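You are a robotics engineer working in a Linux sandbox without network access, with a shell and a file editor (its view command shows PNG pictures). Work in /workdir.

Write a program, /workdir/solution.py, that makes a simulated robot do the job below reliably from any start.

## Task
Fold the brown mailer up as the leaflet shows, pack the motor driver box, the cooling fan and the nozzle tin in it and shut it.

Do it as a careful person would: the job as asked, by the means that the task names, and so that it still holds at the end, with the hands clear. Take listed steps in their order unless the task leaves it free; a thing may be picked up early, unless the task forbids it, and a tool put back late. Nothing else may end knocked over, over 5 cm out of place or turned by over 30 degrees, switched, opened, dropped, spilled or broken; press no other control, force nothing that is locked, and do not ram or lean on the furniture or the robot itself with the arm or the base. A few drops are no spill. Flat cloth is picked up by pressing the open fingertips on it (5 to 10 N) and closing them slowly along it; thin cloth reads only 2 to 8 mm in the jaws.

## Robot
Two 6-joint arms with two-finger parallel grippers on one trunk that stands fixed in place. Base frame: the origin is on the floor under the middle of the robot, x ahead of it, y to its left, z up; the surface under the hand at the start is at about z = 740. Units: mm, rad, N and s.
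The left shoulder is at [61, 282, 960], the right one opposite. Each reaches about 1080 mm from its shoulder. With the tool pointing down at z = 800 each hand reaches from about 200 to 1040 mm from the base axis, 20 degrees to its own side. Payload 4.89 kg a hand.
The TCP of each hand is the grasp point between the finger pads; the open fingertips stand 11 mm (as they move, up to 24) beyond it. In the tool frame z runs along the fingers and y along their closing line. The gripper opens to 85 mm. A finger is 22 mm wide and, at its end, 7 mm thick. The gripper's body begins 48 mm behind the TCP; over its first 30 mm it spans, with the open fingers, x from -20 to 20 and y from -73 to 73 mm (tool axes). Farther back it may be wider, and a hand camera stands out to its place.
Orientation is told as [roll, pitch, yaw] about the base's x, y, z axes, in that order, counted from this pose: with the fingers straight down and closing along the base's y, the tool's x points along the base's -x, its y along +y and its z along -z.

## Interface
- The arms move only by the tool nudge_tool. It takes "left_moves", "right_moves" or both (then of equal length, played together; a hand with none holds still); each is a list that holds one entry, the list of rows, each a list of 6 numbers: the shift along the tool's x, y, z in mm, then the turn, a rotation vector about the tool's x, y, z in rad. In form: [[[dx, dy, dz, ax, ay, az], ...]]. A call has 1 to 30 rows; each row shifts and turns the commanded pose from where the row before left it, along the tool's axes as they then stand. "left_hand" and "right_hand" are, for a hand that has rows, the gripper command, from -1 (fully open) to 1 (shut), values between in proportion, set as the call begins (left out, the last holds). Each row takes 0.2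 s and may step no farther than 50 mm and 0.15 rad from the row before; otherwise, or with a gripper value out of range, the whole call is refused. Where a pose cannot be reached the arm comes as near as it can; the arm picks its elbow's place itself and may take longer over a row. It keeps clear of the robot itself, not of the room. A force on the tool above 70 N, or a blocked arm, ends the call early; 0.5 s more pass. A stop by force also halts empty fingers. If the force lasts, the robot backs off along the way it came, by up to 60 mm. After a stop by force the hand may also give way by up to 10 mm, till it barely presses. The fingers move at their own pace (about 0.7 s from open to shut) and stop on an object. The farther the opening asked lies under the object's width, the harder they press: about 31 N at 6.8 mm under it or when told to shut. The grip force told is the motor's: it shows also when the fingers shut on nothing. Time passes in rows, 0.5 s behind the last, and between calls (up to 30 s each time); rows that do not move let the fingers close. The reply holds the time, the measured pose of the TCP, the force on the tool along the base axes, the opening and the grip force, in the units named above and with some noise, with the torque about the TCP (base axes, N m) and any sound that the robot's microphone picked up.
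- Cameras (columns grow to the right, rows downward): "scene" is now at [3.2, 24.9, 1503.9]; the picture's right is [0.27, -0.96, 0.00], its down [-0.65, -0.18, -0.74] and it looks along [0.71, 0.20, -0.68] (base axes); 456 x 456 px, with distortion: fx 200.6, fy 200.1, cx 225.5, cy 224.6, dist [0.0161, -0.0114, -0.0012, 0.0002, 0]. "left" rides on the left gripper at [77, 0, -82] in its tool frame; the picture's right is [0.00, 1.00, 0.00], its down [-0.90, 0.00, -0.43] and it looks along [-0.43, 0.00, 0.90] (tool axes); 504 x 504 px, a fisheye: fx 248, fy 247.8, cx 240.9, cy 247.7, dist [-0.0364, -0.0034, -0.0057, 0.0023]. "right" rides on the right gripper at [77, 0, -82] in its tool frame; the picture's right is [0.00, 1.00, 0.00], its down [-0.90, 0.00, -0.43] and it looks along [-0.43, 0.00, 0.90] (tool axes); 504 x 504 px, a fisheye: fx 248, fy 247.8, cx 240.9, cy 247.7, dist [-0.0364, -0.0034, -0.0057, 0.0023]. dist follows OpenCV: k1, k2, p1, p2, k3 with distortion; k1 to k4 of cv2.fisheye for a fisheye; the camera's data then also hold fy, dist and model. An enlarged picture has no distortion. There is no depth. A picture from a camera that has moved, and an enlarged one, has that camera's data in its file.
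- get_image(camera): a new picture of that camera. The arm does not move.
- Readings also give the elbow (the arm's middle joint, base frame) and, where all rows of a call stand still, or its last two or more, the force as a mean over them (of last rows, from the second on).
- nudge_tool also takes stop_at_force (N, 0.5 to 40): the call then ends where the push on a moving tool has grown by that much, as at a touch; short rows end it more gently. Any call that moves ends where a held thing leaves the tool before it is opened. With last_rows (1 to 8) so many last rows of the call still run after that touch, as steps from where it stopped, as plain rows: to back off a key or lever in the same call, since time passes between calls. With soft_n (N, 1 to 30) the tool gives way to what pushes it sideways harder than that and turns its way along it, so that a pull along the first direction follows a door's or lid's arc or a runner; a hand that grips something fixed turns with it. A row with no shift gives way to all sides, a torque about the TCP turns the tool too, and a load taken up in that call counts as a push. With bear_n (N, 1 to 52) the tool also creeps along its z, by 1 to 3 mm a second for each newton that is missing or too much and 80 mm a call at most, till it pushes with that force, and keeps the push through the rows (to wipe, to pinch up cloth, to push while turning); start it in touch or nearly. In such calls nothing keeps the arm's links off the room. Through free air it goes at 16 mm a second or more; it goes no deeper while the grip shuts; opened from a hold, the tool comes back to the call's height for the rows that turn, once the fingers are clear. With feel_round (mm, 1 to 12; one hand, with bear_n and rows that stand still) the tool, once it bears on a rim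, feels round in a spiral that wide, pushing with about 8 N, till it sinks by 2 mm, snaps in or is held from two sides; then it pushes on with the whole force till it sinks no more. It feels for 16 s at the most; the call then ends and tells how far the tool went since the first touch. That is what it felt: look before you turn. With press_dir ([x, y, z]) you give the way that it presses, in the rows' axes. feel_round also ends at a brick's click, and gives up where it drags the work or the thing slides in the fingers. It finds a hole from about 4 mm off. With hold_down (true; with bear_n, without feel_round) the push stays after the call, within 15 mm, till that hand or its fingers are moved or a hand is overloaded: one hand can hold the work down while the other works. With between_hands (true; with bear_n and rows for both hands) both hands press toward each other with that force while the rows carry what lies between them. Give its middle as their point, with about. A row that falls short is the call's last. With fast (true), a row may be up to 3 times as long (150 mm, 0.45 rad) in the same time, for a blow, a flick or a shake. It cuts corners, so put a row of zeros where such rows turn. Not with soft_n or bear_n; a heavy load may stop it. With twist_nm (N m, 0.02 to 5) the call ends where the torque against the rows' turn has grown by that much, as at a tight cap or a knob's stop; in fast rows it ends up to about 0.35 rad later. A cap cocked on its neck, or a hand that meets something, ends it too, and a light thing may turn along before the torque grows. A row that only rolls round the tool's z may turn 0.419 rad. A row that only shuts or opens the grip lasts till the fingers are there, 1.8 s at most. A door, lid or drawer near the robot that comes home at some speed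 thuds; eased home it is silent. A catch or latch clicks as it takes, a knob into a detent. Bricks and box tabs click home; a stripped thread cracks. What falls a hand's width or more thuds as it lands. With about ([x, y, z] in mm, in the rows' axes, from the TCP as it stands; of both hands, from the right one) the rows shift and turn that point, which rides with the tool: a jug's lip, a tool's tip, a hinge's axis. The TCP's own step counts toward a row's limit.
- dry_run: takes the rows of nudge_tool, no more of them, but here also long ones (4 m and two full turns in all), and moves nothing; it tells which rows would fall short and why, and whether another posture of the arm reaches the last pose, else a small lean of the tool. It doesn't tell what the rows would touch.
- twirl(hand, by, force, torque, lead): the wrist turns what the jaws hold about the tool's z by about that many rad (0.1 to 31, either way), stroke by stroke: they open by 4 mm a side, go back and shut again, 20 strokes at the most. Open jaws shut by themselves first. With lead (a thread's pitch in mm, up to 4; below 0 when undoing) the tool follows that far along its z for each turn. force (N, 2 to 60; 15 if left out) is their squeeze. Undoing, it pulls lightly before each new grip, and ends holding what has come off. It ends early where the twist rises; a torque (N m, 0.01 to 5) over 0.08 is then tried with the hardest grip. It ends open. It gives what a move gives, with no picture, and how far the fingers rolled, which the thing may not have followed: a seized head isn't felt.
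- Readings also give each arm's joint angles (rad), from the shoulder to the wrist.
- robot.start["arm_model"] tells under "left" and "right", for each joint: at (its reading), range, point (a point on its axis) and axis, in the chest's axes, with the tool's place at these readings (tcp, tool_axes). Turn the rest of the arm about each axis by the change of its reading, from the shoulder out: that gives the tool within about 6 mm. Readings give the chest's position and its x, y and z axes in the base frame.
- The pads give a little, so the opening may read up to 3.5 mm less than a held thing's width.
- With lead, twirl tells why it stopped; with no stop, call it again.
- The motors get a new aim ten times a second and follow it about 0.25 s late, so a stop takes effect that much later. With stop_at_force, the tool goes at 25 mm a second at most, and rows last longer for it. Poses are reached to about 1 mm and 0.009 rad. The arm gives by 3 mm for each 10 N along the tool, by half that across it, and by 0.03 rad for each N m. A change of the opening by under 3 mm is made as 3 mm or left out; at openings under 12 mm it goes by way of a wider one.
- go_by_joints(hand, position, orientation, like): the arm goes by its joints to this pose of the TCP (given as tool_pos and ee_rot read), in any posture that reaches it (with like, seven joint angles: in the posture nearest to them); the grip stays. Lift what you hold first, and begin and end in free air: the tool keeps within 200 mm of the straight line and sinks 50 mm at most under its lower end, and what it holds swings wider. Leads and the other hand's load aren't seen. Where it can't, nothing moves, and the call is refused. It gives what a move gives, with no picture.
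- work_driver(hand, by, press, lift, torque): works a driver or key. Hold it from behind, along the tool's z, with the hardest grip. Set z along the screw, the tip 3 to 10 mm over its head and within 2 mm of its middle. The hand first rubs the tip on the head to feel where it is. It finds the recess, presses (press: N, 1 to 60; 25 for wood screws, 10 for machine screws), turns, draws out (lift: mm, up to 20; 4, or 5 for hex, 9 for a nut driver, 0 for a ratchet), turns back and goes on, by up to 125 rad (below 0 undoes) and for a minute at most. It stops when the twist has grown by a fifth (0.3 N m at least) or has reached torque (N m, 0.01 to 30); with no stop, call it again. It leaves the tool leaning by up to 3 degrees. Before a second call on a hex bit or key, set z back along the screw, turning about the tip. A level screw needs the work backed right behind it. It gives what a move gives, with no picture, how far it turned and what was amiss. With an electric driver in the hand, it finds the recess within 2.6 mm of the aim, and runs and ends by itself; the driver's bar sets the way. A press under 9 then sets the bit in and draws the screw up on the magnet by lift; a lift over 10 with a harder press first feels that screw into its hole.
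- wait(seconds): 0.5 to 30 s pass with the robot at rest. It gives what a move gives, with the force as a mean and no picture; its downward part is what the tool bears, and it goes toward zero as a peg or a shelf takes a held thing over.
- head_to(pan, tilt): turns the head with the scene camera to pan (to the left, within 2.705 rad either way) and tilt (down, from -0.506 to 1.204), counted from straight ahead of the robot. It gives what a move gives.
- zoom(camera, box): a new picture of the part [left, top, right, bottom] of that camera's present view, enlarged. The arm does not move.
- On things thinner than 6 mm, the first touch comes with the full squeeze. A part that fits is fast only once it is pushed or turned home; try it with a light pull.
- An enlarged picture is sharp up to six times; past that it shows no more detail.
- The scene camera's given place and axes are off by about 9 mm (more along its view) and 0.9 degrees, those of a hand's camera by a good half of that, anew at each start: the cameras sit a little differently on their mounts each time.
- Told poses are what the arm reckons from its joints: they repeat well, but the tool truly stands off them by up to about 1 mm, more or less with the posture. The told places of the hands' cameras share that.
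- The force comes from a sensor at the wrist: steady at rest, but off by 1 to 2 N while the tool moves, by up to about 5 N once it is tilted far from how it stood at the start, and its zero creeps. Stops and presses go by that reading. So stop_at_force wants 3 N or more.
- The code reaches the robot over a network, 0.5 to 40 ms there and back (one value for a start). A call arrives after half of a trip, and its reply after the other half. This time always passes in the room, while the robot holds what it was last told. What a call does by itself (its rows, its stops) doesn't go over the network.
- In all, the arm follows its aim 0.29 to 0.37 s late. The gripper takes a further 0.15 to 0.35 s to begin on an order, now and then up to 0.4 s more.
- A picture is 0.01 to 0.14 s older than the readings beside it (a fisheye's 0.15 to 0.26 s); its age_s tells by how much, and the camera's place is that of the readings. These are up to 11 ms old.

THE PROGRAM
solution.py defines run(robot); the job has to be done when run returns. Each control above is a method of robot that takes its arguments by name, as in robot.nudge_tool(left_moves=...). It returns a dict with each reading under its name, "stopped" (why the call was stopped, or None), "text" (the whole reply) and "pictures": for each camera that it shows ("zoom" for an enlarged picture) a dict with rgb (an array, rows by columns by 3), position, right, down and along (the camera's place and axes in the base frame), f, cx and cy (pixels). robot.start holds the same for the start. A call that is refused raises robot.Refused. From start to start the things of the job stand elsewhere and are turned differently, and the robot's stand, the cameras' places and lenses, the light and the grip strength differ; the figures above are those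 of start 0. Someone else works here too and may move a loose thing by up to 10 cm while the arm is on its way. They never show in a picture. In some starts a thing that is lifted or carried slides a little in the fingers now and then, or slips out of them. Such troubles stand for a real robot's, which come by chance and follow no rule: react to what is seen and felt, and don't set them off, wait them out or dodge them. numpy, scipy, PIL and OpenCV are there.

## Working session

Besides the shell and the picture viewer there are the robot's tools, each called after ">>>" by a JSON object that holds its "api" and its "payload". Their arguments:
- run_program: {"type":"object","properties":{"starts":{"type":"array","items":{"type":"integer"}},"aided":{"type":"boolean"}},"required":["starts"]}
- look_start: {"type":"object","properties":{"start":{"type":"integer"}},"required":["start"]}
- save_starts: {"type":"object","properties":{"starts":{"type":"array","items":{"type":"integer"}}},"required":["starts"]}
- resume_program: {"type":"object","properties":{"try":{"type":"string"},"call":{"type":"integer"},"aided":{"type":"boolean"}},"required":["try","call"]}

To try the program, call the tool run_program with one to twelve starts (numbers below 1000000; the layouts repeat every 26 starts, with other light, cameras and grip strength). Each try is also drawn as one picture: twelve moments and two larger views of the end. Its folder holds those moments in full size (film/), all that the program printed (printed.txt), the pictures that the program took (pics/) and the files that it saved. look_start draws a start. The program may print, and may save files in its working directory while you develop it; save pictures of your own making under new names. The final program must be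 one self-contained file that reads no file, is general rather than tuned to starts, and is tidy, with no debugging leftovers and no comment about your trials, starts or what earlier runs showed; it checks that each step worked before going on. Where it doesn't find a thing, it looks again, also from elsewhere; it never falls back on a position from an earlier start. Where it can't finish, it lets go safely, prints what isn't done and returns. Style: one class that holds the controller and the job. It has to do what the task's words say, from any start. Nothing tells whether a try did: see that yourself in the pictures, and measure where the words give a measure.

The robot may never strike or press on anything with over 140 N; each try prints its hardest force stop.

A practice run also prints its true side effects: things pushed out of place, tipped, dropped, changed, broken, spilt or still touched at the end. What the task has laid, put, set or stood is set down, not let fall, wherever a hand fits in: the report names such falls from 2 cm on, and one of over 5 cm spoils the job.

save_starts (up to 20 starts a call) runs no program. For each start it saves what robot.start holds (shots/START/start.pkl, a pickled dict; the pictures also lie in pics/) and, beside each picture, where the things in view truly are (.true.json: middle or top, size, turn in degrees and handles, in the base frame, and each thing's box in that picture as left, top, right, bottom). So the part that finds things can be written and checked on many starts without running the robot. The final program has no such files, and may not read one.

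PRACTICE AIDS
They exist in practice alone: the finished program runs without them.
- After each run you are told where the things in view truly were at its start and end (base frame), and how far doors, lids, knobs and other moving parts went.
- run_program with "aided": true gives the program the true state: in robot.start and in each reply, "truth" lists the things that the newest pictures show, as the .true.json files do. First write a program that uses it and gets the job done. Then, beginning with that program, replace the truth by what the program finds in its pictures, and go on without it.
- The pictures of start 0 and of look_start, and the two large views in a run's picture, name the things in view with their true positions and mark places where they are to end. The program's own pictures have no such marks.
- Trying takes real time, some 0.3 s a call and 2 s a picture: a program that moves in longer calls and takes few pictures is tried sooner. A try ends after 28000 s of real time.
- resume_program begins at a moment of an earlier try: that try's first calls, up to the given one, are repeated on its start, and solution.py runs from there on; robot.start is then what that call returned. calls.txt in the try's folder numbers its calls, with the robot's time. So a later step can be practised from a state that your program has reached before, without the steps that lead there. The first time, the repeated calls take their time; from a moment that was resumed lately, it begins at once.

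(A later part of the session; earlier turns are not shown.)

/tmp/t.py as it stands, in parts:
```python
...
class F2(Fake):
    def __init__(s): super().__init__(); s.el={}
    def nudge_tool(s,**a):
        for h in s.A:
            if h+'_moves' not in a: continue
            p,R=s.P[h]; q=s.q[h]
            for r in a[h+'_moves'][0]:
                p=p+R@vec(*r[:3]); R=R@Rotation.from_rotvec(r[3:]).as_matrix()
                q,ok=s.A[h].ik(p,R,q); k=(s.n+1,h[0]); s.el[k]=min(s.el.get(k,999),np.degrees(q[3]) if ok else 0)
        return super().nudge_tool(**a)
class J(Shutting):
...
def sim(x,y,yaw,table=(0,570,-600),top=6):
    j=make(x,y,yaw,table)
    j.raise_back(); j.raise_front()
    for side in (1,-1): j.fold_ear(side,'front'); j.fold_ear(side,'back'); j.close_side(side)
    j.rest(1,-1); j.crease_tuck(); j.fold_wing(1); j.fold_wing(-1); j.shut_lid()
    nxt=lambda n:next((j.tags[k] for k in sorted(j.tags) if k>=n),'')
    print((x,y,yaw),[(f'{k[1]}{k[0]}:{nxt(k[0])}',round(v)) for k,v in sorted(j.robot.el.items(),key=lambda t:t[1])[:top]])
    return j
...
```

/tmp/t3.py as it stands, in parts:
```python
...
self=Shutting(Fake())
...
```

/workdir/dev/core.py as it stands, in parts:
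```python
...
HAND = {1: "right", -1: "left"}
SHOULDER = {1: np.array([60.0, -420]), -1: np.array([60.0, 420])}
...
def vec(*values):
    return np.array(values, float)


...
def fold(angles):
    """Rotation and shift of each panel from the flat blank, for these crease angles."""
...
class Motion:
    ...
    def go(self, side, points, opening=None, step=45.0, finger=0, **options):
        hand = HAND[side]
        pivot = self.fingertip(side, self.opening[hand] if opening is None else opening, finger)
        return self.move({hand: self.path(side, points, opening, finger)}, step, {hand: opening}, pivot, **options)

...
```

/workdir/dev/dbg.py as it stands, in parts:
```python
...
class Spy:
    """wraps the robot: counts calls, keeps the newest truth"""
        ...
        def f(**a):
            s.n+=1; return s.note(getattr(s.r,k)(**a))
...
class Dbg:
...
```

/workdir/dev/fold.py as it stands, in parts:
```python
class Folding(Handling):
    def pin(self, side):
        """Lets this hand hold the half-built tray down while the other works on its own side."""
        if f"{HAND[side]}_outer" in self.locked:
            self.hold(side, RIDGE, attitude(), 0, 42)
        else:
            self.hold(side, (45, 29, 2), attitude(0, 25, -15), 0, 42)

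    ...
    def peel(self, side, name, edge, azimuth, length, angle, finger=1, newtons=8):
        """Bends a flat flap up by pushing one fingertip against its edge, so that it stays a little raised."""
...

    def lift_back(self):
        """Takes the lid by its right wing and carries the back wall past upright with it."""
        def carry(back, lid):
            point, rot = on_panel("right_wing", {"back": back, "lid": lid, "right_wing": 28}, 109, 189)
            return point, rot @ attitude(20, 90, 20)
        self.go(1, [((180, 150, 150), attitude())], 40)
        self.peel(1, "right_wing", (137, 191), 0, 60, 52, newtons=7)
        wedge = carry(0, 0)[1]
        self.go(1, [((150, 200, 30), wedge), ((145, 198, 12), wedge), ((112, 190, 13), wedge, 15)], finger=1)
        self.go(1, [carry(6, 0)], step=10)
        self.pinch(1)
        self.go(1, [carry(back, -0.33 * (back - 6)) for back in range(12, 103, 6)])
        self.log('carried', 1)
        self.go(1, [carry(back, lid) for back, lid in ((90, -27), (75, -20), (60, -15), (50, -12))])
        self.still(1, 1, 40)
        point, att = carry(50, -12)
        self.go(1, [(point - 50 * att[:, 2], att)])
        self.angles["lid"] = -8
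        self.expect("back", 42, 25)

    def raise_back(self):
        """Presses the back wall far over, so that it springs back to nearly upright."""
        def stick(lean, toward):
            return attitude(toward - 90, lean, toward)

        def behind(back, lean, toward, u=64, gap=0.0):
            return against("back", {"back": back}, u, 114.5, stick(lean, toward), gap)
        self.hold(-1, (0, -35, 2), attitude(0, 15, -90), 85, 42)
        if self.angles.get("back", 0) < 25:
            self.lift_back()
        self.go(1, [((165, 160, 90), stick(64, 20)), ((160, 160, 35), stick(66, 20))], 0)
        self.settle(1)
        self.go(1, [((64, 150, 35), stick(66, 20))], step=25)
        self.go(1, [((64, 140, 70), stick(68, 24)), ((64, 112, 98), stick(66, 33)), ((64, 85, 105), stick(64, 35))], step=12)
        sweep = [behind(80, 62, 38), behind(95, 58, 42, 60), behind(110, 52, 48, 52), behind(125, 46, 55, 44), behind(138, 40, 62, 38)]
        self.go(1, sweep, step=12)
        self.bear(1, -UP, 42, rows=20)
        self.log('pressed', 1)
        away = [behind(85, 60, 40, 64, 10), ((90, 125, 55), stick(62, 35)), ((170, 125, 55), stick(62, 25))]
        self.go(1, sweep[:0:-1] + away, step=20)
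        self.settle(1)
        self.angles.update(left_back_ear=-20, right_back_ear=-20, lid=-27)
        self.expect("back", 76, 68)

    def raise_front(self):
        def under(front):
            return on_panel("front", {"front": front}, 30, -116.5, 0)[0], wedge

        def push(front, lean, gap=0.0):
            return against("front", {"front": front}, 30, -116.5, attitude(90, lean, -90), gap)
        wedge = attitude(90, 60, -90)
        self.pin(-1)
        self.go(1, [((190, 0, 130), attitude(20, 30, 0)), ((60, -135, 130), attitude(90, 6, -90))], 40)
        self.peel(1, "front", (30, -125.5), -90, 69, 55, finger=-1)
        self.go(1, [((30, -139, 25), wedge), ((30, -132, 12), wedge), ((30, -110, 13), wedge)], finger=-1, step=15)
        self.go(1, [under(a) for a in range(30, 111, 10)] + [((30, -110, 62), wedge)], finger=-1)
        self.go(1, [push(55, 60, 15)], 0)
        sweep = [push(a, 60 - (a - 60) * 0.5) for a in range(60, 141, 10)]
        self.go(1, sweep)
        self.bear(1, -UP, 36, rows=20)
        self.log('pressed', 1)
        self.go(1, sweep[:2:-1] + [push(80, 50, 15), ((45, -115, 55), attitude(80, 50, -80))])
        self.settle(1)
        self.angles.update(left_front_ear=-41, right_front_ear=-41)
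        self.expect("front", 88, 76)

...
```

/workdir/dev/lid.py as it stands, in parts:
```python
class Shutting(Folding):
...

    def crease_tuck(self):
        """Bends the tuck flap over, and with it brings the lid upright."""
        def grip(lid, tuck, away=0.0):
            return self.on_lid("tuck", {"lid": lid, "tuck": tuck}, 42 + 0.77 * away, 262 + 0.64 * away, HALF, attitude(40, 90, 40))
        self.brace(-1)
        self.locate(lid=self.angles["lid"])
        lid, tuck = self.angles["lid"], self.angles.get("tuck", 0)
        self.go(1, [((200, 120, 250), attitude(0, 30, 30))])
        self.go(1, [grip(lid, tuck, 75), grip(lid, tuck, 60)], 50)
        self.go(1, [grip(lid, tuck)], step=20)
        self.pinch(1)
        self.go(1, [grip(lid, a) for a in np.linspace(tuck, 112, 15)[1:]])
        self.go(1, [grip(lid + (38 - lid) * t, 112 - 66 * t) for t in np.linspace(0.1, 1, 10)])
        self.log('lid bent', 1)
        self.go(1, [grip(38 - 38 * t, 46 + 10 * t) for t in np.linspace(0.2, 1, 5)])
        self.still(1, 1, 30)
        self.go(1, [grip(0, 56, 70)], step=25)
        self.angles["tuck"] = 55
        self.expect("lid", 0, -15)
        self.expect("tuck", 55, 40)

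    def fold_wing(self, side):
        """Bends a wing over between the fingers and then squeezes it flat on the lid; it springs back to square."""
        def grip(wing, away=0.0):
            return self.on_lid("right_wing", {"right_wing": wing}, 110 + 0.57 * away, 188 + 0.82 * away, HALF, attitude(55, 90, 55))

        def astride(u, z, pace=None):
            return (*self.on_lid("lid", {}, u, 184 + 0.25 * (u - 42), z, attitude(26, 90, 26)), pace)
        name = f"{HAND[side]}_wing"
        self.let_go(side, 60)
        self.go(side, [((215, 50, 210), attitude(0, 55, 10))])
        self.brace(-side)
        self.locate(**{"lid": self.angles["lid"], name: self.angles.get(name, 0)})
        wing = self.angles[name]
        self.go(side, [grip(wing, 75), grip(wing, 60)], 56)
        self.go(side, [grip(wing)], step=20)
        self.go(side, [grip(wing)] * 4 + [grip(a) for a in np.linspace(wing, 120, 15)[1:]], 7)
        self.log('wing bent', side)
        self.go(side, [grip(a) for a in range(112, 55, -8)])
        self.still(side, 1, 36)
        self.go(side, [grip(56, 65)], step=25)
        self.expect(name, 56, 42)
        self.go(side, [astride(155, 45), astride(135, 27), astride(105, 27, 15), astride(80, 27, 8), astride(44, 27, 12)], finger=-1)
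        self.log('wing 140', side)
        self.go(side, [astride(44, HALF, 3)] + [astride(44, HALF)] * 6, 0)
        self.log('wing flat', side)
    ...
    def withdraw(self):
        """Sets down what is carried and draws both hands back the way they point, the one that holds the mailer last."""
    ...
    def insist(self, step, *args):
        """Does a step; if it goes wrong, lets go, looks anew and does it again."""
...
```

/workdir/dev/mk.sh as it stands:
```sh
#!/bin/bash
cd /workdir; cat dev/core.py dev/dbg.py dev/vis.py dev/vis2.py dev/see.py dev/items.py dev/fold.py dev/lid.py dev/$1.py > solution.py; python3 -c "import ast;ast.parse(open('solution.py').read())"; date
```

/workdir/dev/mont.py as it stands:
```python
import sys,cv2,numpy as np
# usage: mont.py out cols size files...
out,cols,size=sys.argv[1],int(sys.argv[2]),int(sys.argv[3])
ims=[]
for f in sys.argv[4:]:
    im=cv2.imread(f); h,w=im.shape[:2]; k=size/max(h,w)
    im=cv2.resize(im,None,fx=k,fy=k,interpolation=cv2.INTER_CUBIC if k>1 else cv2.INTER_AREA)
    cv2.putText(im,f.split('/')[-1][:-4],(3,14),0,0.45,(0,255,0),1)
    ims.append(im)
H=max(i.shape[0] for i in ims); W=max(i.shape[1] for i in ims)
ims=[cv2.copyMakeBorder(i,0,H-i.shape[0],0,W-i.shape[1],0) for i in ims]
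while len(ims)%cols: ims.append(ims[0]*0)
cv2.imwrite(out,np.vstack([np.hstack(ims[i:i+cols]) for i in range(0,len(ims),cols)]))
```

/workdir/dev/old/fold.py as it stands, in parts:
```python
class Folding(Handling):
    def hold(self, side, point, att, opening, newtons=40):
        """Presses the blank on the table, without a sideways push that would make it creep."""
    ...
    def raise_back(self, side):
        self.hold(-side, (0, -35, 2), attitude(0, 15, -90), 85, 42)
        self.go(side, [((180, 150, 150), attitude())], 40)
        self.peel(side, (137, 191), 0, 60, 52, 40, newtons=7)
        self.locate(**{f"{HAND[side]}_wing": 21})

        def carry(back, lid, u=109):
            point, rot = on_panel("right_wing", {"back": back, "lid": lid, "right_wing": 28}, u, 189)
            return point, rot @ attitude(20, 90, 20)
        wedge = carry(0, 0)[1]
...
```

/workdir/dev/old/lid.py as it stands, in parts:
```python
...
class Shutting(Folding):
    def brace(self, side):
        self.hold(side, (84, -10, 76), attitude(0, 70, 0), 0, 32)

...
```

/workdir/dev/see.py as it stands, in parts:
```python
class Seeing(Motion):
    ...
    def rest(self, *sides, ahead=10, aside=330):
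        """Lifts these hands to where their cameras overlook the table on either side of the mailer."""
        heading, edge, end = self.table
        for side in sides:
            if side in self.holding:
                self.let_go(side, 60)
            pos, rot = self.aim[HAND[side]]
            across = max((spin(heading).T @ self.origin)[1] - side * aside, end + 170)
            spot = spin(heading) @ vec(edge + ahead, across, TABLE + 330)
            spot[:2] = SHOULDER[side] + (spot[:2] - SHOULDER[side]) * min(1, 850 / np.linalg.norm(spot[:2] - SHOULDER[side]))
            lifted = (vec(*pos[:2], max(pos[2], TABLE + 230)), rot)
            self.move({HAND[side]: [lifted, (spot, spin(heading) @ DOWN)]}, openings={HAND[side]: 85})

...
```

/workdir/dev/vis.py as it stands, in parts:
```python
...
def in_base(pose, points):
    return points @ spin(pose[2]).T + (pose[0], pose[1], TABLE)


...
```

```bash
cd /workdir && python3 /tmp/t.py "
j=sim(700,15,-100); print(j.tags)
R=spin(45)
for d,a,yaw in ((635,-300,-100),(635,-340,-110),(635,-380,-110),(635,-340,-120),(635,-400,-120),(635,-340,-130),(635,-420,-100)):
    x,y,_=R@vec(d,a,0); print(d,a); sim(round(x),round(y),yaw,(45,565,-680))
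" 2>&1 | cut -c1-900 | grep -v "bad0"
```

```text
(700, 15, -100) [('l85:back ear', 35), ('l164:tuck 113', 39), ('r14:pinched', 39), ('r26:held', 40), ('r23:pressed', 43), ('l86:back ear', 45)]
{7: 'held', 11: 'edge', 12: 'peeled', 16: 'pinched', 17: 'carried', 25: 'pressed', 32: 'held', 36: 'edge', 37: 'peeled', 43: 'pressed', 46: 'front ear', 49: 'back ear', 57: 'edge', 58: 'peeled', 61: 'curled', 62: 'curl rest', 63: 'rolled', 68: 'side pinched', 69: 'miss -0.0', 71: '  jaws', 76: '28', 79: '50', 81: 'locked', 83: 'front ear', 86: 'back ear', 94: 'edge', 95: 'peeled', 98: 'curled', 99: 'curl rest', 100: 'rolled', 105: 'side pinched', 106: 'miss -0.0', 108: '  jaws', 113: '28', 116: '50', 118: 'locked', 126: 'held', 130: 'pinched', 132: 'lid bent', 140: 'wing bent', 144: 'wing 140', 145: 'wing flat', 153: 'held', 157: 'wing bent', 161: 'wing 140', 162: 'wing flat', 168: 'tuck 113', 169: 'lid 66', 170: 'lid 90', 174: 'lid pressed'}
635 -300
(661, 237, -100) [('r1:held', 7), ('r119:held', 7), ('r177:', 7), ('r12:peeled', 10), ('r127:pinched', 12), ('r8:edge', 18)]
635 -340
  !! call 85 left bad2 jump0.46 low41 sinw2 0.83 q [-10.  78.   0.  20.  58.  57. -57.]
  !! call 148 left bad1 jump0.50 low222 sinw2 0.72 q [-20.  78.   0.   2.  24.  58. -54.]
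  !! call 154 left bad2 jump0.18 low271 sinw2 0.85 q [ -13.   45.    0.   57.   81.   62. -128.]
  !! call 164 left bad9 jump3.36 low-99 sinw2 0.75 q [-159.  -55.    0.    2.  -66.   98.  110.]
  !! call 165 left bad8 jump0.16 low323 sinw2 0.99 q [-150.  -82.    0.   12.  -66.   90.  100.]
  !! call 166 left bad2 jump0.11 low306 sinw2 1.00 q [-150.  -91.    0.   24.  -49.   93.   99.]
  !! call 168 left bad15 jump0.33 low305 sinw2 1.00 q [-149.  -95.    0.   63.  -53.   88.  101.]
  !! call 169 left bad6 jump0.06 low392 sinw2 1.00 q [-148.  -95.    0.   79.  -52.   86.  101.]
  !! call 170 left bad12 jump0.06 low361 sinw2 1.00 q [-150.  -95.    0.   53.  -50.   91.  100.]
  !! call 171 left bad1 jump0.09 low345 sinw2 1.00 q [-150.  -95.    0.   48.  -50.   91.  100.]
  !! call 172 left bad3 jump0.13 low372 sinw2 1.00 q [-149.  -95.    0.   59.  -48.   90.  101.]
  !! call 173 left bad14 jump0.00 low383 sinw2 1.00 q [-149.  -95.    0.   59.  -48.   90.  101.]
  !! call 174 left bad1 jump0.06 low392 sinw2 1.00 q [-149.  -95.    0.   63.  -47.   90.  101.]
  !! call 175 left bad2 jump0.09 low367 sinw2 1.00 q [-149.  -95.    0.   53.  -47.   90.  101.]
  !! call 178 left bad18 jump0.14 low356 sinw2 1.00 q [-154.  -95.    0.   95.   -1.   90.  175.]
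(689, 209, -110) [('l85:back ear', 0), ('l148:held', 0), ('l154:wing bent', 0), ('l164:tuck 113', 0), ('l165:tuck 113', 0), ('l166:tuck 113', 0)]
635 -380
  !! call 85 left bad4 jump0.63 low-112 sinw2 0.81 q [ -8.  93.   0.   2.  43.  56. -55.]
  !! call 86 left bad1 jump0.23 low79 sinw2 0.76 q [ -6.  46.   0.  89. 136.  55.   1.]
  !! call 148 left bad1 jump0.56 low60 sinw2 0.70 q [-18.  93.   0.   2.   4.  54. -50.]
  !! call 154 left bad13 jump0.87 low-99 sinw2 0.63 q [ -20.  112.    0.    2.  -66.   40. -117.]
  !! call 155 left bad3 jump0.02 low-99 sinw2 0.63 q [ -18.  112.    0.    2.  -66.   39. -115.]
  !! call 156 left bad30 jump2.70 low-99 sinw2 0.61 q [  6.  31.   0. 145. -66.  94.   6.]
  !! call 157 left bad2 jump0.08 low1000000000 sinw2 0.98 q [  9.  31.   0. 144. -66. 101.  15.]
  !! call 158 left bad8 jump0.17 low1000000000 sinw2 0.86 q [ -9.  27.   0. 150. -66.  60. -58.]
  !! call 159 left bad1 jump0.00 low1000000000 sinw2 0.86 q [ -9.  27.   0. 150. -66.  60. -58.]
  !! call 160 left bad3 jump0.06 low1000000000 sinw2 0.86 q [-12.  16.   0. 156. -66.  59. -61.]
  !! call 161 left bad7 jump2.19 low202 sinw2 0.62 q [ -10.   57.    0.   53.   64.   39. -142.]
  !! call 164 left bad11 jump3.31 low-99 sinw2 0.69 q [-157.  -54.    0.    2.  -66.   96.  111.]
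  !! call 165 left bad8 jump0.07 low446 sinw2 0.99 q [-149.  -67.    0.    2.  -66.   89.  101.]
  !! call 166 left bad14 jump0.03 low397 sinw2 1.00 q [-149.  -70.    0.    2.  -66.   93.  100.]
  !! call 167 left bad5 jump0.02 low427 sinw2 1.00 q [-149.  -65.    0.    2.  -66.   93.  100.]
  !! call 168 left bad15 jump0.27 low301 sinw2 1.00 q [-148.  -95.    0.   49.  -61.   88.  102.]
  !! call 169 left bad6 jump0.07 low343 sinw2 1.00 q [-147.  -95.    0.   68.  -59.   86.  102.]
  !! call 170 left bad12 jump0.08 low277 sinw2 1.00 q [-149.  -95.    0.   35.  -60.   91.  101.]
  !! call 172 left bad3 jump0.18 low310 sinw2 1.00 q [-148.  -95.    0.   44.  -56.   90.  102.]
  !! call 173 left bad14 jump0.00 low322 sinw2 1.00 q [-148.  -95.    0.   44.  -56.   90.  102.]
  !! call 174 left bad1 jump0.05 low333 sinw2 1.00 q [-148.  -95.    0.   47.  -56.   90.  102.]
  !! call 175 left bad1 jump0.07 low306 sinw2 1.00 q [-148.  -95.    0.   39.  -56.   90.  102.]
  !! call 178 left bad13 jump0.14 low339 sinw2 1.00 q [-152.  -95.    0.   90.   -6.   90.  175.]
(718, 180, -110) [('l85:back ear', 0), ('l86:back ear', 0), ('l148:held', 0), ('l154:wing bent', 0), ('l155:wing bent', 0), ('l156:wing bent', 0)]
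635 -340
  !! call 85 left bad4 jump1.67 low-99 sinw2 0.57 q [-17. 112.   0.   2. -66.  36. -57.]
  !! call 86 left bad17 jump2.63 low-99 sinw2 0.59 q [ -8.  30.   0. 155. -66.  55. -13.]
  !! call 87 left bad9 jump0.15 low1000000000 sinw2 0.82 q [-15.  12.   0. 164. -66.  58. -61.]
  !! call 88 left bad9 jump0.17 low1000000000 sinw2 0.71 q [ -22.   29.    0.  164.  -66.   45. -100.]
  !! call 89 left bad7 jump0.02 low1000000000 sinw2 0.71 q [-20.  29.   0. 162. -66.  45. -96.]
  !! call 90 left bad6 jump0.07 low1000000000 sinw2 0.71 q [-25.  13.   0. 164. -66.  52. -83.]
  !! call 91 left bad6 jump0.15 low1000000000 sinw2 0.82 q [-12.  15.   0. 161. -66.  86. -42.]
  !! call 92 left bad3 jump0.06 low1000000000 sinw2 1.00 q [-10.  24.   0. 158. -66.  85. -41.]
  !! call 93 left bad4 jump0.01 low1000000000 sinw2 1.00 q [-10.  25.   0. 157. -66.  85. -40.]
  !! call 94 left bad5 jump0.00 low1000000000 sinw2 1.00 q [-10.  25.   0. 157. -66.  85. -40.]
  !! call 95 left bad13 jump0.02 low1000000000 sinw2 1.00 q [ -7.  13.   0. 164. -66.  85. -37.]
  !! call 96 left bad3 jump0.04 low1000000000 sinw2 1.00 q [-11.  16.   0. 161. -66.  85. -41.]
  !! call 97 left bad8 jump2.56 low111 sinw2 0.80 q [ -8.  42.   0.  77.  91.  59. -45.]
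  !! call 148 left bad2 jump1.70 low-99 sinw2 0.67 q [-24. 112.   0.   2. -66.  42. -54.]
  !! call 154 left bad13 jump0.13 low-99 sinw2 0.69 q [ -20.  112.    0.    2.  -66.   43. -128.]
  !! call 155 left bad3 jump0.01 low-99 sinw2 0.68 q [ -18.  112.    0.    2.  -66.   43. -127.]
  !! call 156 left bad30 jump2.75 low-99 sinw2 0.62 q [  1.  29.   0. 149. -66.  86.  -6.]
  !! call 157 left bad2 jump0.08 low1000000000 sinw2 1.00 q [  4.  29.   0. 148. -66.  93.   3.]
  !! call 158 left bad8 jump0.18 low1000000000 sinw2 0.84 q [-11.  22.   0. 155. -66.  57. -72.]
  !! call 159 left bad1 jump0.00 low1000000000 sinw2 0.84 q [-11.  22.   0. 155. -66.  57. -72.]
  !! call 160 left bad3 jump0.07 low1000000000 sinw2 0.83 q [-15.  11.   0. 161. -66.  56. -76.]
  !! call 161 left bad6 jump2.20 low202 sinw2 0.54 q [ -10.   60.    0.   46.   53.   47. -152.]
  !! call 163 left bad1 jump0.30 low124 sinw2 0.73 q [ -16.   88.    0.    2.   16.   51. -155.]
  !! call 164 left bad16 jump1.32 low-99 sinw2 0.69 q [-10. 112.   0.   2. -66.  69. -94.]
  !! call 165 left bad8 jump3.33 low322 sinw2 1.00 q [-150.  -82.    0.   13.  -66.   90.   90.]
  !! call 166 left bad1 jump0.10 low306 sinw2 1.00 q [-150.  -91.    0.   24.  -49.   90.   90.]
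  !! call 168 left bad15 jump0.27 low305 sinw2 1.00 q [-150.  -95.    0.   62.  -54.   90.   90.]
  !! call 169 left bad6 jump0.06 low390 sinw2 1.00 q [-150.  -95.    0.   79.  -53.   90.   90.]
  !! call 170 left bad12 jump0.06 low361 sinw2 1.00 q [-150.  -95.    0.   53.  -50.   90.   90.]
  !! call 171 left bad1 jump0.09 low344 sinw2 1.00 q [-150.  -95.    0.   48.  -50.   90.   90.]
  !! call 172 left bad3 jump0.13 low371 sinw2 1.00 q [-150.  -95.    0.   59.  -48.   90.   90.]
  !! call 173 left bad14 jump0.00 low382 sinw2 1.00 q [-150.  -95.    0.   59.  -48.   90.   90.]
  !! call 174 left bad1 jump0.06 low391 sinw2 1.00 q [-150.  -95.    0.   63.  -48.   90.   90.]
  !! call 175 left bad2 jump0.09 low366 sinw2 1.00 q [-150.  -95.    0.   53.  -48.   90.   90.]
  !! call 178 left bad19 jump0.14 low354 sinw2 1.00 q [-154.  -95.    0.   95.   -1.   90.  175.]
(689, 209, -120) [('l85:back ear', 0), ('l86:back ear', 0), ('l87:edge', 0), ('l88:edge', 0), ('l89:edge', 0), ('l90:edge', 0)]
635 -400
  !! call 85 left bad5 jump1.75 low-99 sinw2 0.51 q [-14. 112.   0.   2. -66.  32. -53.]
  !! call 86 left bad17 jump2.55 low-99 sinw2 0.53 q [ -4.  36.   0. 147. -66.  55.  -9.]
  !! call 87 left bad9 jump0.15 low1000000000 sinw2 0.80 q [-13.  14.   0. 163. -66.  54. -55.]
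  !! call 88 left bad9 jump0.11 low1000000000 sinw2 0.70 q [-16.  33.   0. 158. -66.  45. -92.]
  !! call 89 left bad7 jump0.02 low1000000000 sinw2 0.70 q [-14.  35.   0. 153. -66.  45. -88.]
  !! call 90 left bad6 jump0.08 low1000000000 sinw2 0.70 q [-20.  16.   0. 164. -66.  52. -79.]
  !! call 91 left bad6 jump0.15 low1000000000 sinw2 0.83 q [ -8.  19.   0. 155. -66.  85. -39.]
  !! call 92 left bad3 jump0.05 low1000000000 sinw2 1.00 q [ -7.  27.   0. 152. -66.  85. -37.]
  !! call 93 left bad4 jump0.01 low1000000000 sinw2 1.00 q [ -6.  28.   0. 152. -66.  85. -36.]
  !! call 94 left bad5 jump0.00 low1000000000 sinw2 1.00 q [ -6.  28.   0. 152. -66.  85. -36.]
  !! call 95 left bad13 jump0.02 low1000000000 sinw2 1.00 q [ -3.  17.   0. 159. -66.  85. -34.]
  !! call 96 left bad3 jump0.04 low1000000000 sinw2 1.00 q [ -7.  21.   0. 155. -66.  85. -37.]
  !! call 97 left bad18 jump2.45 low189 sinw2 0.74 q [ -4.  48.   0.  66.  89.  58. -41.]
  !! call 148 left bad3 jump1.24 low-99 sinw2 0.61 q [-21. 112.   0.   2. -66.  38. -49.]
  !! call 154 left bad13 jump0.15 low-99 sinw2 0.63 q [ -16.  112.    0.    2.  -66.   40. -123.]
  !! call 155 left bad3 jump0.01 low-99 sinw2 0.63 q [ -15.  112.    0.    2.  -66.   39. -121.]
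  !! call 156 left bad30 jump2.62 low-99 sinw2 0.59 q [  5.  33.   0. 142. -66.  89.  -3.]
  !! call 157 left bad2 jump0.08 low1000000000 sinw2 1.00 q [  8.  33.   0. 141. -66.  95.   6.]
  !! call 158 left bad8 jump0.17 low1000000000 sinw2 0.84 q [ -7.  28.   0. 147. -66.  58. -67.]
  !! call 159 left bad1 jump0.00 low1000000000 sinw2 0.84 q [ -7.  28.   0. 147. -66.  58. -67.]
  !! call 160 left bad3 jump0.06 low1000000000 sinw2 0.84 q [-10.  18.   0. 153. -66.  57. -71.]
  !! call 161 left bad14 jump2.53 low52 sinw2 0.70 q [  -7.   69.    0.   28.   46.   44. -149.]
  !! call 163 left bad4 jump1.38 low-99 sinw2 0.57 q [ -18.  112.    0.    2.  -66.   34. -155.]
  !! call 164 left bad16 jump2.78 low-99 sinw2 0.53 q [-30. -14.   0. 162. -66.  36. -63.]
  !! call 165 left bad8 jump1.43 low1000000000 sinw2 0.96 q [  11.    7.    0.  162.  -66.   90. -109.]
  !! call 166 left bad14 jump1.50 low1000000000 sinw2 0.64 q [ -11.    6.    0.  164.  -66.   44. -136.]
  !! call 167 left bad5 jump1.68 low1000000000 sinw2 0.58 q [  35.   10.    0.  158.  -66.  145. -112.]
  !! call 168 left bad17 jump1.82 low1000000000 sinw2 0.65 q [   8.   15.    0.  161.  -66.   86. -112.]
  !! call 169 left bad6 jump0.03 low1000000000 sinw2 0.99 q [   7.   24.    0.  156.  -66.   83. -112.]
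  !! call 170 left bad12 jump0.03 low1000000000 sinw2 0.99 q [   9.   12.    0.  164.  -66.   91. -111.]
  !! call 171 left bad1 jump0.08 low1000000000 sinw2 1.00 q [  10.    7.    0.  164.  -66.   91. -111.]
  !! call 172 left bad3 jump0.03 low1000000000 sinw2 1.00 q [   9.   10.    0.  164.  -66.   90. -111.]
  !! call 173 left bad14 jump0.00 low1000000000 sinw2 1.00 q [   9.   10.    0.  164.  -66.   90. -111.]
  !! call 174 left bad1 jump0.05 low1000000000 sinw2 1.00 q [   9.   13.    0.  164.  -66.   90. -112.]
  !! call 175 left bad2 jump0.07 low1000000000 sinw2 1.00 q [   9.    5.    0.  164.  -66.   90. -111.]
  !! call 178 left bad22 jump2.69 low1000000000 sinw2 0.24 q [-150.  -33.    0.    2.  -66.  -89.   74.]
(732, 166, -120) [('l85:back ear', 0), ('l86:back ear', 0), ('l87:edge', 0), ('l88:edge', 0), ('l89:edge', 0), ('l90:edge', 0)]
635 -340
  !! call 85 left bad5 jump1.38 low-99 sinw2 0.61 q [-14. 112.   0.   2. -66.  39. -63.]
  !! call 86 left bad17 jump0.20 low-99 sinw2 0.61 q [-16. 112.   0.   2. -66.  38. -15.]
  !! call 87 left bad9 jump0.17 low-99 sinw2 0.64 q [-22. 112.   0.   2. -66.  40. -58.]
  !! call 88 left bad9 jump0.14 low-99 sinw2 0.61 q [ -27.  112.    0.    2.  -66.   38. -109.]
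  !! call 89 left bad7 jump0.02 low-99 sinw2 0.59 q [ -24.  112.    0.    2.  -66.   36. -105.]
  !! call 90 left bad6 jump0.08 low-99 sinw2 0.61 q [-29. 112.   0.   2. -66.  42. -86.]
  !! call 91 left bad6 jump2.77 low-99 sinw2 0.68 q [ -9.  18.   0. 157. -66.  86. -50.]
  !! call 92 left bad3 jump0.05 low1000000000 sinw2 1.00 q [ -8.  26.   0. 154. -66.  86. -48.]
  !! call 93 left bad4 jump0.01 low1000000000 sinw2 1.00 q [ -8.  27.   0. 154. -66.  86. -48.]
  !! call 94 left bad5 jump0.00 low1000000000 sinw2 1.00 q [ -8.  27.   0. 154. -66.  86. -48.]
  !! call 95 left bad13 jump0.02 low1000000000 sinw2 1.00 q [ -5.  14.   0. 162. -66.  86. -46.]
  !! call 96 left bad3 jump0.04 low1000000000 sinw2 1.00 q [ -9.  19.   0. 157. -66.  86. -49.]
  !! call 97 left bad30 jump2.83 low-99 sinw2 0.62 q [-15. 112.   0.   2. -66.  47. -49.]
  !! call 98 left bad4 jump0.04 low-99 sinw2 0.74 q [-13. 112.   0.   2. -66.  50. -41.]
  !! call 99 left bad10 jump0.09 low-99 sinw2 0.64 q [-23. 112.   0.   2. -66.  40. -67.]
  !! call 100 left bad17 jump2.83 low-99 sinw2 0.64 q [  4.  19.   0. 161. -66.  90. -36.]
  !! call 102 left bad2 jump0.00 low1000000000 sinw2 1.00 q [  3.  19.   0. 160. -66.  90. -37.]
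  !! call 103 left bad7 jump0.01 low1000000000 sinw2 1.00 q [  3.  22.   0. 159. -66.  90. -37.]
  !! call 104 left bad6 jump0.01 low1000000000 sinw2 1.00 q [  3.  23.   0. 158. -66.  90. -38.]
  !! call 105 left bad6 jump0.00 low1000000000 sinw2 1.00 q [  2.  23.   0. 158. -66.  90. -38.]
  !! call 110 left bad6 jump0.07 low1000000000 sinw2 1.00 q [  2.  12.   0. 163. -66.  90. -38.]
  !! call 111 left bad4 jump0.01 low1000000000 sinw2 1.00 q [  2.  13.   0. 163. -66.  90. -38.]
  !! call 112 left bad6 jump0.00 low1000000000 sinw2 1.00 q [  2.  13.   0. 163. -66.  90. -38.]
  !! call 113 left bad6 jump0.00 low1000000000 sinw2 1.00 q [  2.  13.   0. 163. -66.  90. -38.]
  !! call 116 left bad8 jump0.00 low1000000000 sinw2 1.00 q [  2.  13.   0. 163. -66.  90. -38.]
  !! call 120 left bad2 jump0.07 low1000000000 sinw2 1.00 q [  2.   6.   0. 164. -66.  90. -38.]
  !! call 121 left bad13 jump2.53 low584 sinw2 0.76 q [-153.  -35.    0.    2.  -66.  -90.   71.]
  !! call 122 left bad14 jump0.24 low605 sinw2 0.52 q [-170.  -63.    0.    2.  -66. -149.  -77.]
  !! call 123 left bad3 jump0.02 low589 sinw2 0.51 q [-170.  -64.    0.    2.  -66. -149.  -77.]
  !! call 124 left bad1 jump0.01 low584 sinw2 0.51 q [-170.  -64.    0.    2.  -66. -149.  -77.]
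  !! call 125 left bad5 jump0.00 low584 sinw2 0.51 q [-170.  -64.    0.    2.  -66. -149.  -77.]
  !! call 126 left bad3 jump0.00 low584 sinw2 0.51 q [-170.  -64.    0.    2.  -66. -149.  -77.]
  !! call 147 left bad2 jump0.03 low606 sinw2 0.52 q [-170.  -61.    0.    2.  -66. -148.  -77.]
  !! call 148 left bad4 jump0.11 low695 sinw2 0.61 q [-170.  -42.    0.    2.  -66. -125.  -59.]
  !! call 154 left bad13 jump0.12 low837 sinw2 0.80 q [-170.  -40.    0.    2.  -66. -127. -138.]
  !! call 155 left bad3 jump0.02 low827 sinw2 0.79 q [-168.  -43.    0.    2.  -66. -128. -136.]
  !! call 156 left bad30 jump0.11 low829 sinw2 0.72 q [-149.  -27.    0.    2.  -66.  -80.   10.]
  !! call 157 left bad2 jump0.10 low1000000000 sinw2 0.94 q [-146.  -29.    0.    2.  -66.  -70.   21.]
  !! call 158 left bad8 jump0.33 low884 sinw2 0.75 q [-170.  -37.    0.    2.  -66. -131.  -71.]
  !! call 159 left bad1 jump0.05 low886 sinw2 0.76 q [-169.  -36.    0.    2.  -66. -131.  -68.]
  !! call 160 left bad3 jump0.04 low891 sinw2 0.76 q [-170.  -33.    0.    2.  -66. -128.  -71.]
  !! call 161 left bad20 jump0.22 low661 sinw2 0.49 q [-170.  -58.    0.    2.  -66. -151. -163.]
  !! call 162 left bad9 jump0.00 low662 sinw2 0.48 q [-169.  -58.    0.    2.  -66. -151. -164.]
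  !! call 163 left bad11 jump0.06 low661 sinw2 0.48 q [-170.  -50.    0.    2.  -66. -141. -160.]
  !! call 164 left bad16 jump0.18 low770 sinw2 0.66 q [-158.  -26.    0.    2.  -66. -100.  -95.]
  !! call 165 left bad8 jump0.07 low1000000000 sinw2 0.99 q [-148.  -35.    0.    2.  -66.  -89. -101.]
  !! call 166 left bad14 jump0.02 low834 sinw2 1.00 q [-148.  -42.    0.    2.  -66.  -86.  -99.]
  !! call 167 left bad5 jump0.00 low836 sinw2 1.00 q [-147.  -41.    0.    2.  -66.  -86.  -99.]
  !! call 168 left bad17 jump0.02 low846 sinw2 1.00 q [-149.  -36.    0.    2.  -66.  -91. -102.]
  !! call 169 left bad6 jump0.01 low1000000000 sinw2 1.00 q [-150.  -35.    0.    2.  -66.  -94. -104.]
  !! call 170 left bad12 jump0.01 low832 sinw2 1.00 q [-148.  -42.    0.    2.  -66.  -88. -101.]
  !! call 171 left bad1 jump0.04 low854 sinw2 1.00 q [-148.  -40.    0.    2.  -66.  -88. -101.]
  !! call 172 left bad3 jump0.03 low853 sinw2 1.00 q [-149.  -40.    0.    2.  -66.  -89. -102.]
  !! call 173 left bad14 jump0.00 low853 sinw2 1.00 q [-149.  -40.    0.    2.  -66.  -89. -102.]
  !! call 174 left bad1 jump0.03 low840 sinw2 1.00 q [-149.  -42.    0.    2.  -66.  -89. -102.]
  !! call 175 left bad2 jump0.04 low859 sinw2 1.00 q [-149.  -37.    0.    2.  -66.  -89. -102.]
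  !! call 178 left bad23 jump0.15 low1000000000 sinw2 1.00 q [-153.  -35.    0.    2.  -66.  -90.   71.]
(689, 209, -130) [('l85:back ear', 0), ('l86:back ear', 0), ('l87:edge', 0), ('l88:edge', 0), ('l89:edge', 0), ('l90:edge', 0)]
635 -420
  !! call 9 right bad3 jump0.22 low112 sinw2 1.00 q [16. 89.  0.  2. 87. 85. 27.]
  !! call 10 right bad4 jump0.01 low79 sinw2 1.00 q [17. 91.  0.  2. 86. 85. 27.]
  !! call 11 right bad5 jump0.00 low79 sinw2 1.00 q [17. 91.  0.  2. 86. 85. 27.]
  !! call 12 right bad10 jump0.02 low57 sinw2 1.00 q [18. 92.  0.  2. 78. 84. 28.]
  !! call 13 right bad2 jump0.07 low94 sinw2 1.00 q [16. 86.  0.  2. 84. 85. 26.]
  !! call 14 right bad5 jump0.27 low50 sinw2 0.46 q [ 5. 96.  0.  2. 77. 27. -6.]
  !! call 23 right bad2 jump0.18 low110 sinw2 0.39 q [ 9. 78.  0. 18. 67. 30. 57.]
  !! call 24 right bad5 jump0.11 low63 sinw2 0.51 q [19. 91.  0.  2. 55. 57. 51.]
  !! call 25 right bad20 jump0.00 low63 sinw2 0.84 q [19. 91.  0.  2. 55. 57. 51.]
  !! call 26 right bad10 jump0.26 low58 sinw2 0.51 q [ 2. 68.  0. 46. 90. 31. 63.]
  !! call 85 left bad2 jump0.54 low69 sinw2 0.75 q [ -9.  81.   0.  15.  63.  51. -47.]
  !! call 164 left bad1 jump0.25 low251 sinw2 0.64 q [  1.  37.   0.  52.  88.  80. -79.]
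(746, 152, -100) [('r9:edge', 0), ('r10:edge', 0), ('r11:edge', 0), ('r12:peeled', 0), ('r13:pinched', 0), ('r14:pinched', 0)]
```

```bash
cd /workdir && ls shots/13 shots/13/pics 2>/dev/null | head -20; python3 dev/mont.py /tmp/m.png 2 500 $(find shots/13 -name "*scene.png" | head -1) $(find shots/13 -name "*right.png" | head -1)
```

```text
shots/13:
pics
start.pkl

shots/13/pics:
000_left.json
000_left.png
000_left.true.json
000_right.json
000_right.png
000_right.true.json
000_scene.json
000_scene.png
000_scene.true.json
```

View /tmp/m.png

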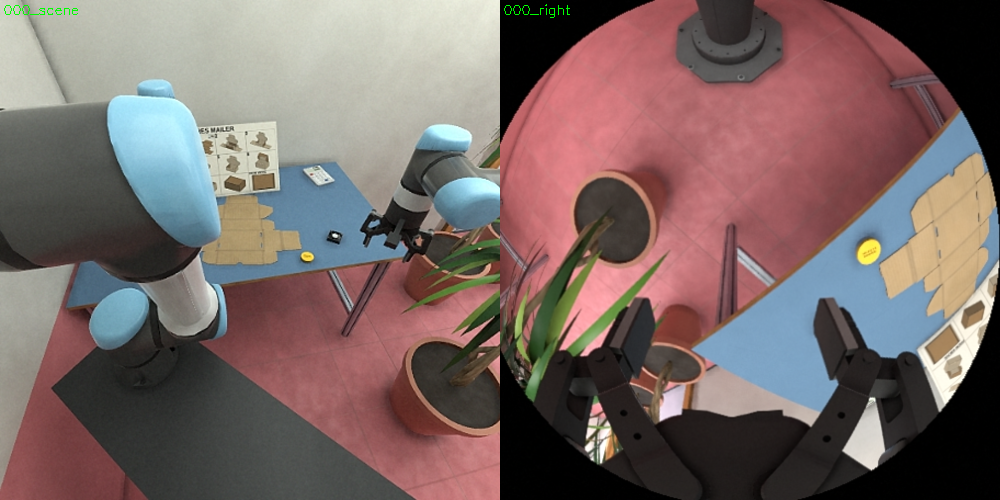

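```bash
cd /workdir && python3 - <<'E'
import re
s=open('dev/fold.py').read()
a=s.index("    def lift_back("); b=s.index("    def raise_front(")
t=s[a:b]
t=t.replace("def lift_back(self):","def lift_back(self, side):").replace("by its right wing","by a wing").replace("self.lift_back()","self.lift_back(side)")
t=re.sub(r"self\.(go|still|settle|bear|pinch)\(1\b",r"self.\1(side",t).replace("self.hold(-1,","self.hold(-side,").replace("', 1)","', side)")
t=t.replace('self.peel(1, "right_wing"','self.peel(side, f"{HAND[side]}_wing"')
t=t.replace('''        self.hold(-side, (0, -35, 2)''','''        side = self.lid_side()
        self.hold(-side, (0, -35, 2)''')
t='''    def lid_side(self):
        """The side whose hand has the shorter way to its wing of the lid."""
        return min(HAND, key=lambda side: np.linalg.norm(in_base(self.place, vec(side * 140, 190, 0))[:2] - SHOULDER[side]) - 10 * side)

'''+t
s=s[:a]+t+s[b:]
s=s.replace('''        self.pin(-1)
        self.go(1, [((190, 0, 130)''','''        if 1 in self.holding:
            self.rest(-1, 1)
        self.pin(-1)
        self.go(1, [((190, 0, 130)''')
open('dev/fold.py','w').write(s)
s=open('dev/lid.py').read()
a=s.index("    def crease_tuck("); b=s.index("    def fold_wing(")
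t=s[a:b]
t=re.sub(r"self\.(go|still|settle|bear|pinch)\(1\b",r"self.\1(side",t).replace("', 1)","', side)").replace("        self.brace(-1)\n","        side = self.lid_side()\n        self.brace(-side)\n")
s=s[:a]+t+s[b:]
open('dev/lid.py','w').write(s)
s=open('dev/see.py').read()
s=s.replace("min(1, 850 /","min(1, 800 /")
open('dev/see.py','w').write(s)
s=open('/tmp/t.py').read()
s=s.replace("def __init__(s): super().__init__(); s.el={}","def __init__(s): super().__init__(); s.el={}; s.warn=[]")
s=s.replace("        return super().nudge_tool(**a)","        import io,contextlib\n        with contextlib.redirect_stdout(io.StringIO()) as f: r=super().nudge_tool(**a)\n        s.warn+=f.getvalue().splitlines(); return r")
s=s.replace("[:top]])","[:top]],len(j.robot.warn),[w[5:45] for w in j.robot.warn[:2]])")
open('/tmp/t.py','w').write(s)
E
cat > dev/e18.py <<'E'
class Job(Shutting,Dbg):
    quiet=('STEP','set ','parked','held','edge','peeled','carried','curled','motor driver box 0','cooling fan 0','nozzle tin 0','ear','rolled','foot','pressed 1','28','lid bent','wing 140','tuck 113','lid 66')
    def report(s,*a):
        import io,contextlib
        with contextlib.redirect_stdout(io.StringIO()) as f: Dbg.report(s,*a)
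        open('locs.txt','a').write(f.getvalue())
    def log(s,tag,*a,**k):
        import io,contextlib
        q=s.quiet; s.quiet=()
        with contextlib.redirect_stdout(io.StringIO()) as f: Dbg.log(s,tag,*a,**k)
        s.quiet=q; open('locs.txt','a').write(f.getvalue())
        if tag=='trouble': print(f.getvalue()[:200].rstrip())
def run(robot):
    Job(Spy(robot)).run()
E
dev/mk.sh e18; python3 /tmp/t.py "
sim(700,15,-100); sim(690,90,-100); sim(675,251,-100,(45,565,-680)); sim(650,275,-105,(45,565,-680))"
```

```text
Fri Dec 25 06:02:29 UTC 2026
(700, 15, -100) [('l85:back ear', 35), ('l164:tuck 113', 39), ('r14:pinched', 39), ('r26:held', 40), ('r23:pressed', 43), ('l86:back ear', 45)] 3 ['call 85 left bad0 jump0.33 low123 sinw2 ', 'call 131 right bad0 jump0.21 low88 sinw2']
(690, 90, -100) [('l85:back ear', 39), ('r12:peeled', 40), ('l164:tuck 113', 41), ('r26:held', 41), ('r13:pinched', 43), ('r14:pinched', 43)] 3 ['call 131 right bad0 jump0.20 low88 sinw2', 'call 132 right bad0 jump0.03 low94 sinw2']
(675, 251, -100) [('l14:pinched', 0), ('l15:pinched', 0), ('l16:pinched', 0), ('l17:carried', 0), ('l21:pressed', 0), ('l22:pressed', 0)] 25 ['call 14 left bad8 jump1.77 low-99 sinw2 ', 'call 15 left bad1 jump0.04 low-99 sinw2 ']
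(650, 275, -105) [('l14:pinched', 0), ('l15:pinched', 0), ('l16:pinched', 0), ('l17:carried', 0), ('l21:pressed', 0), ('l22:pressed', 0)] 29 ['call 14 left bad7 jump1.70 low-99 sinw2 ', 'call 15 left bad1 jump0.05 low-99 sinw2 ']
```

```bash
cd /workdir && sed -i 's/vec(side \* 140, 190, 0))\[:2\] - SHOULDER\[side\]) - 10 \* side)/vec(side * 380, 290, 0))[:2] - SHOULDER[side]))/' dev/fold.py && dev/mk.sh e18
```

```text
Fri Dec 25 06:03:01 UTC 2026
```

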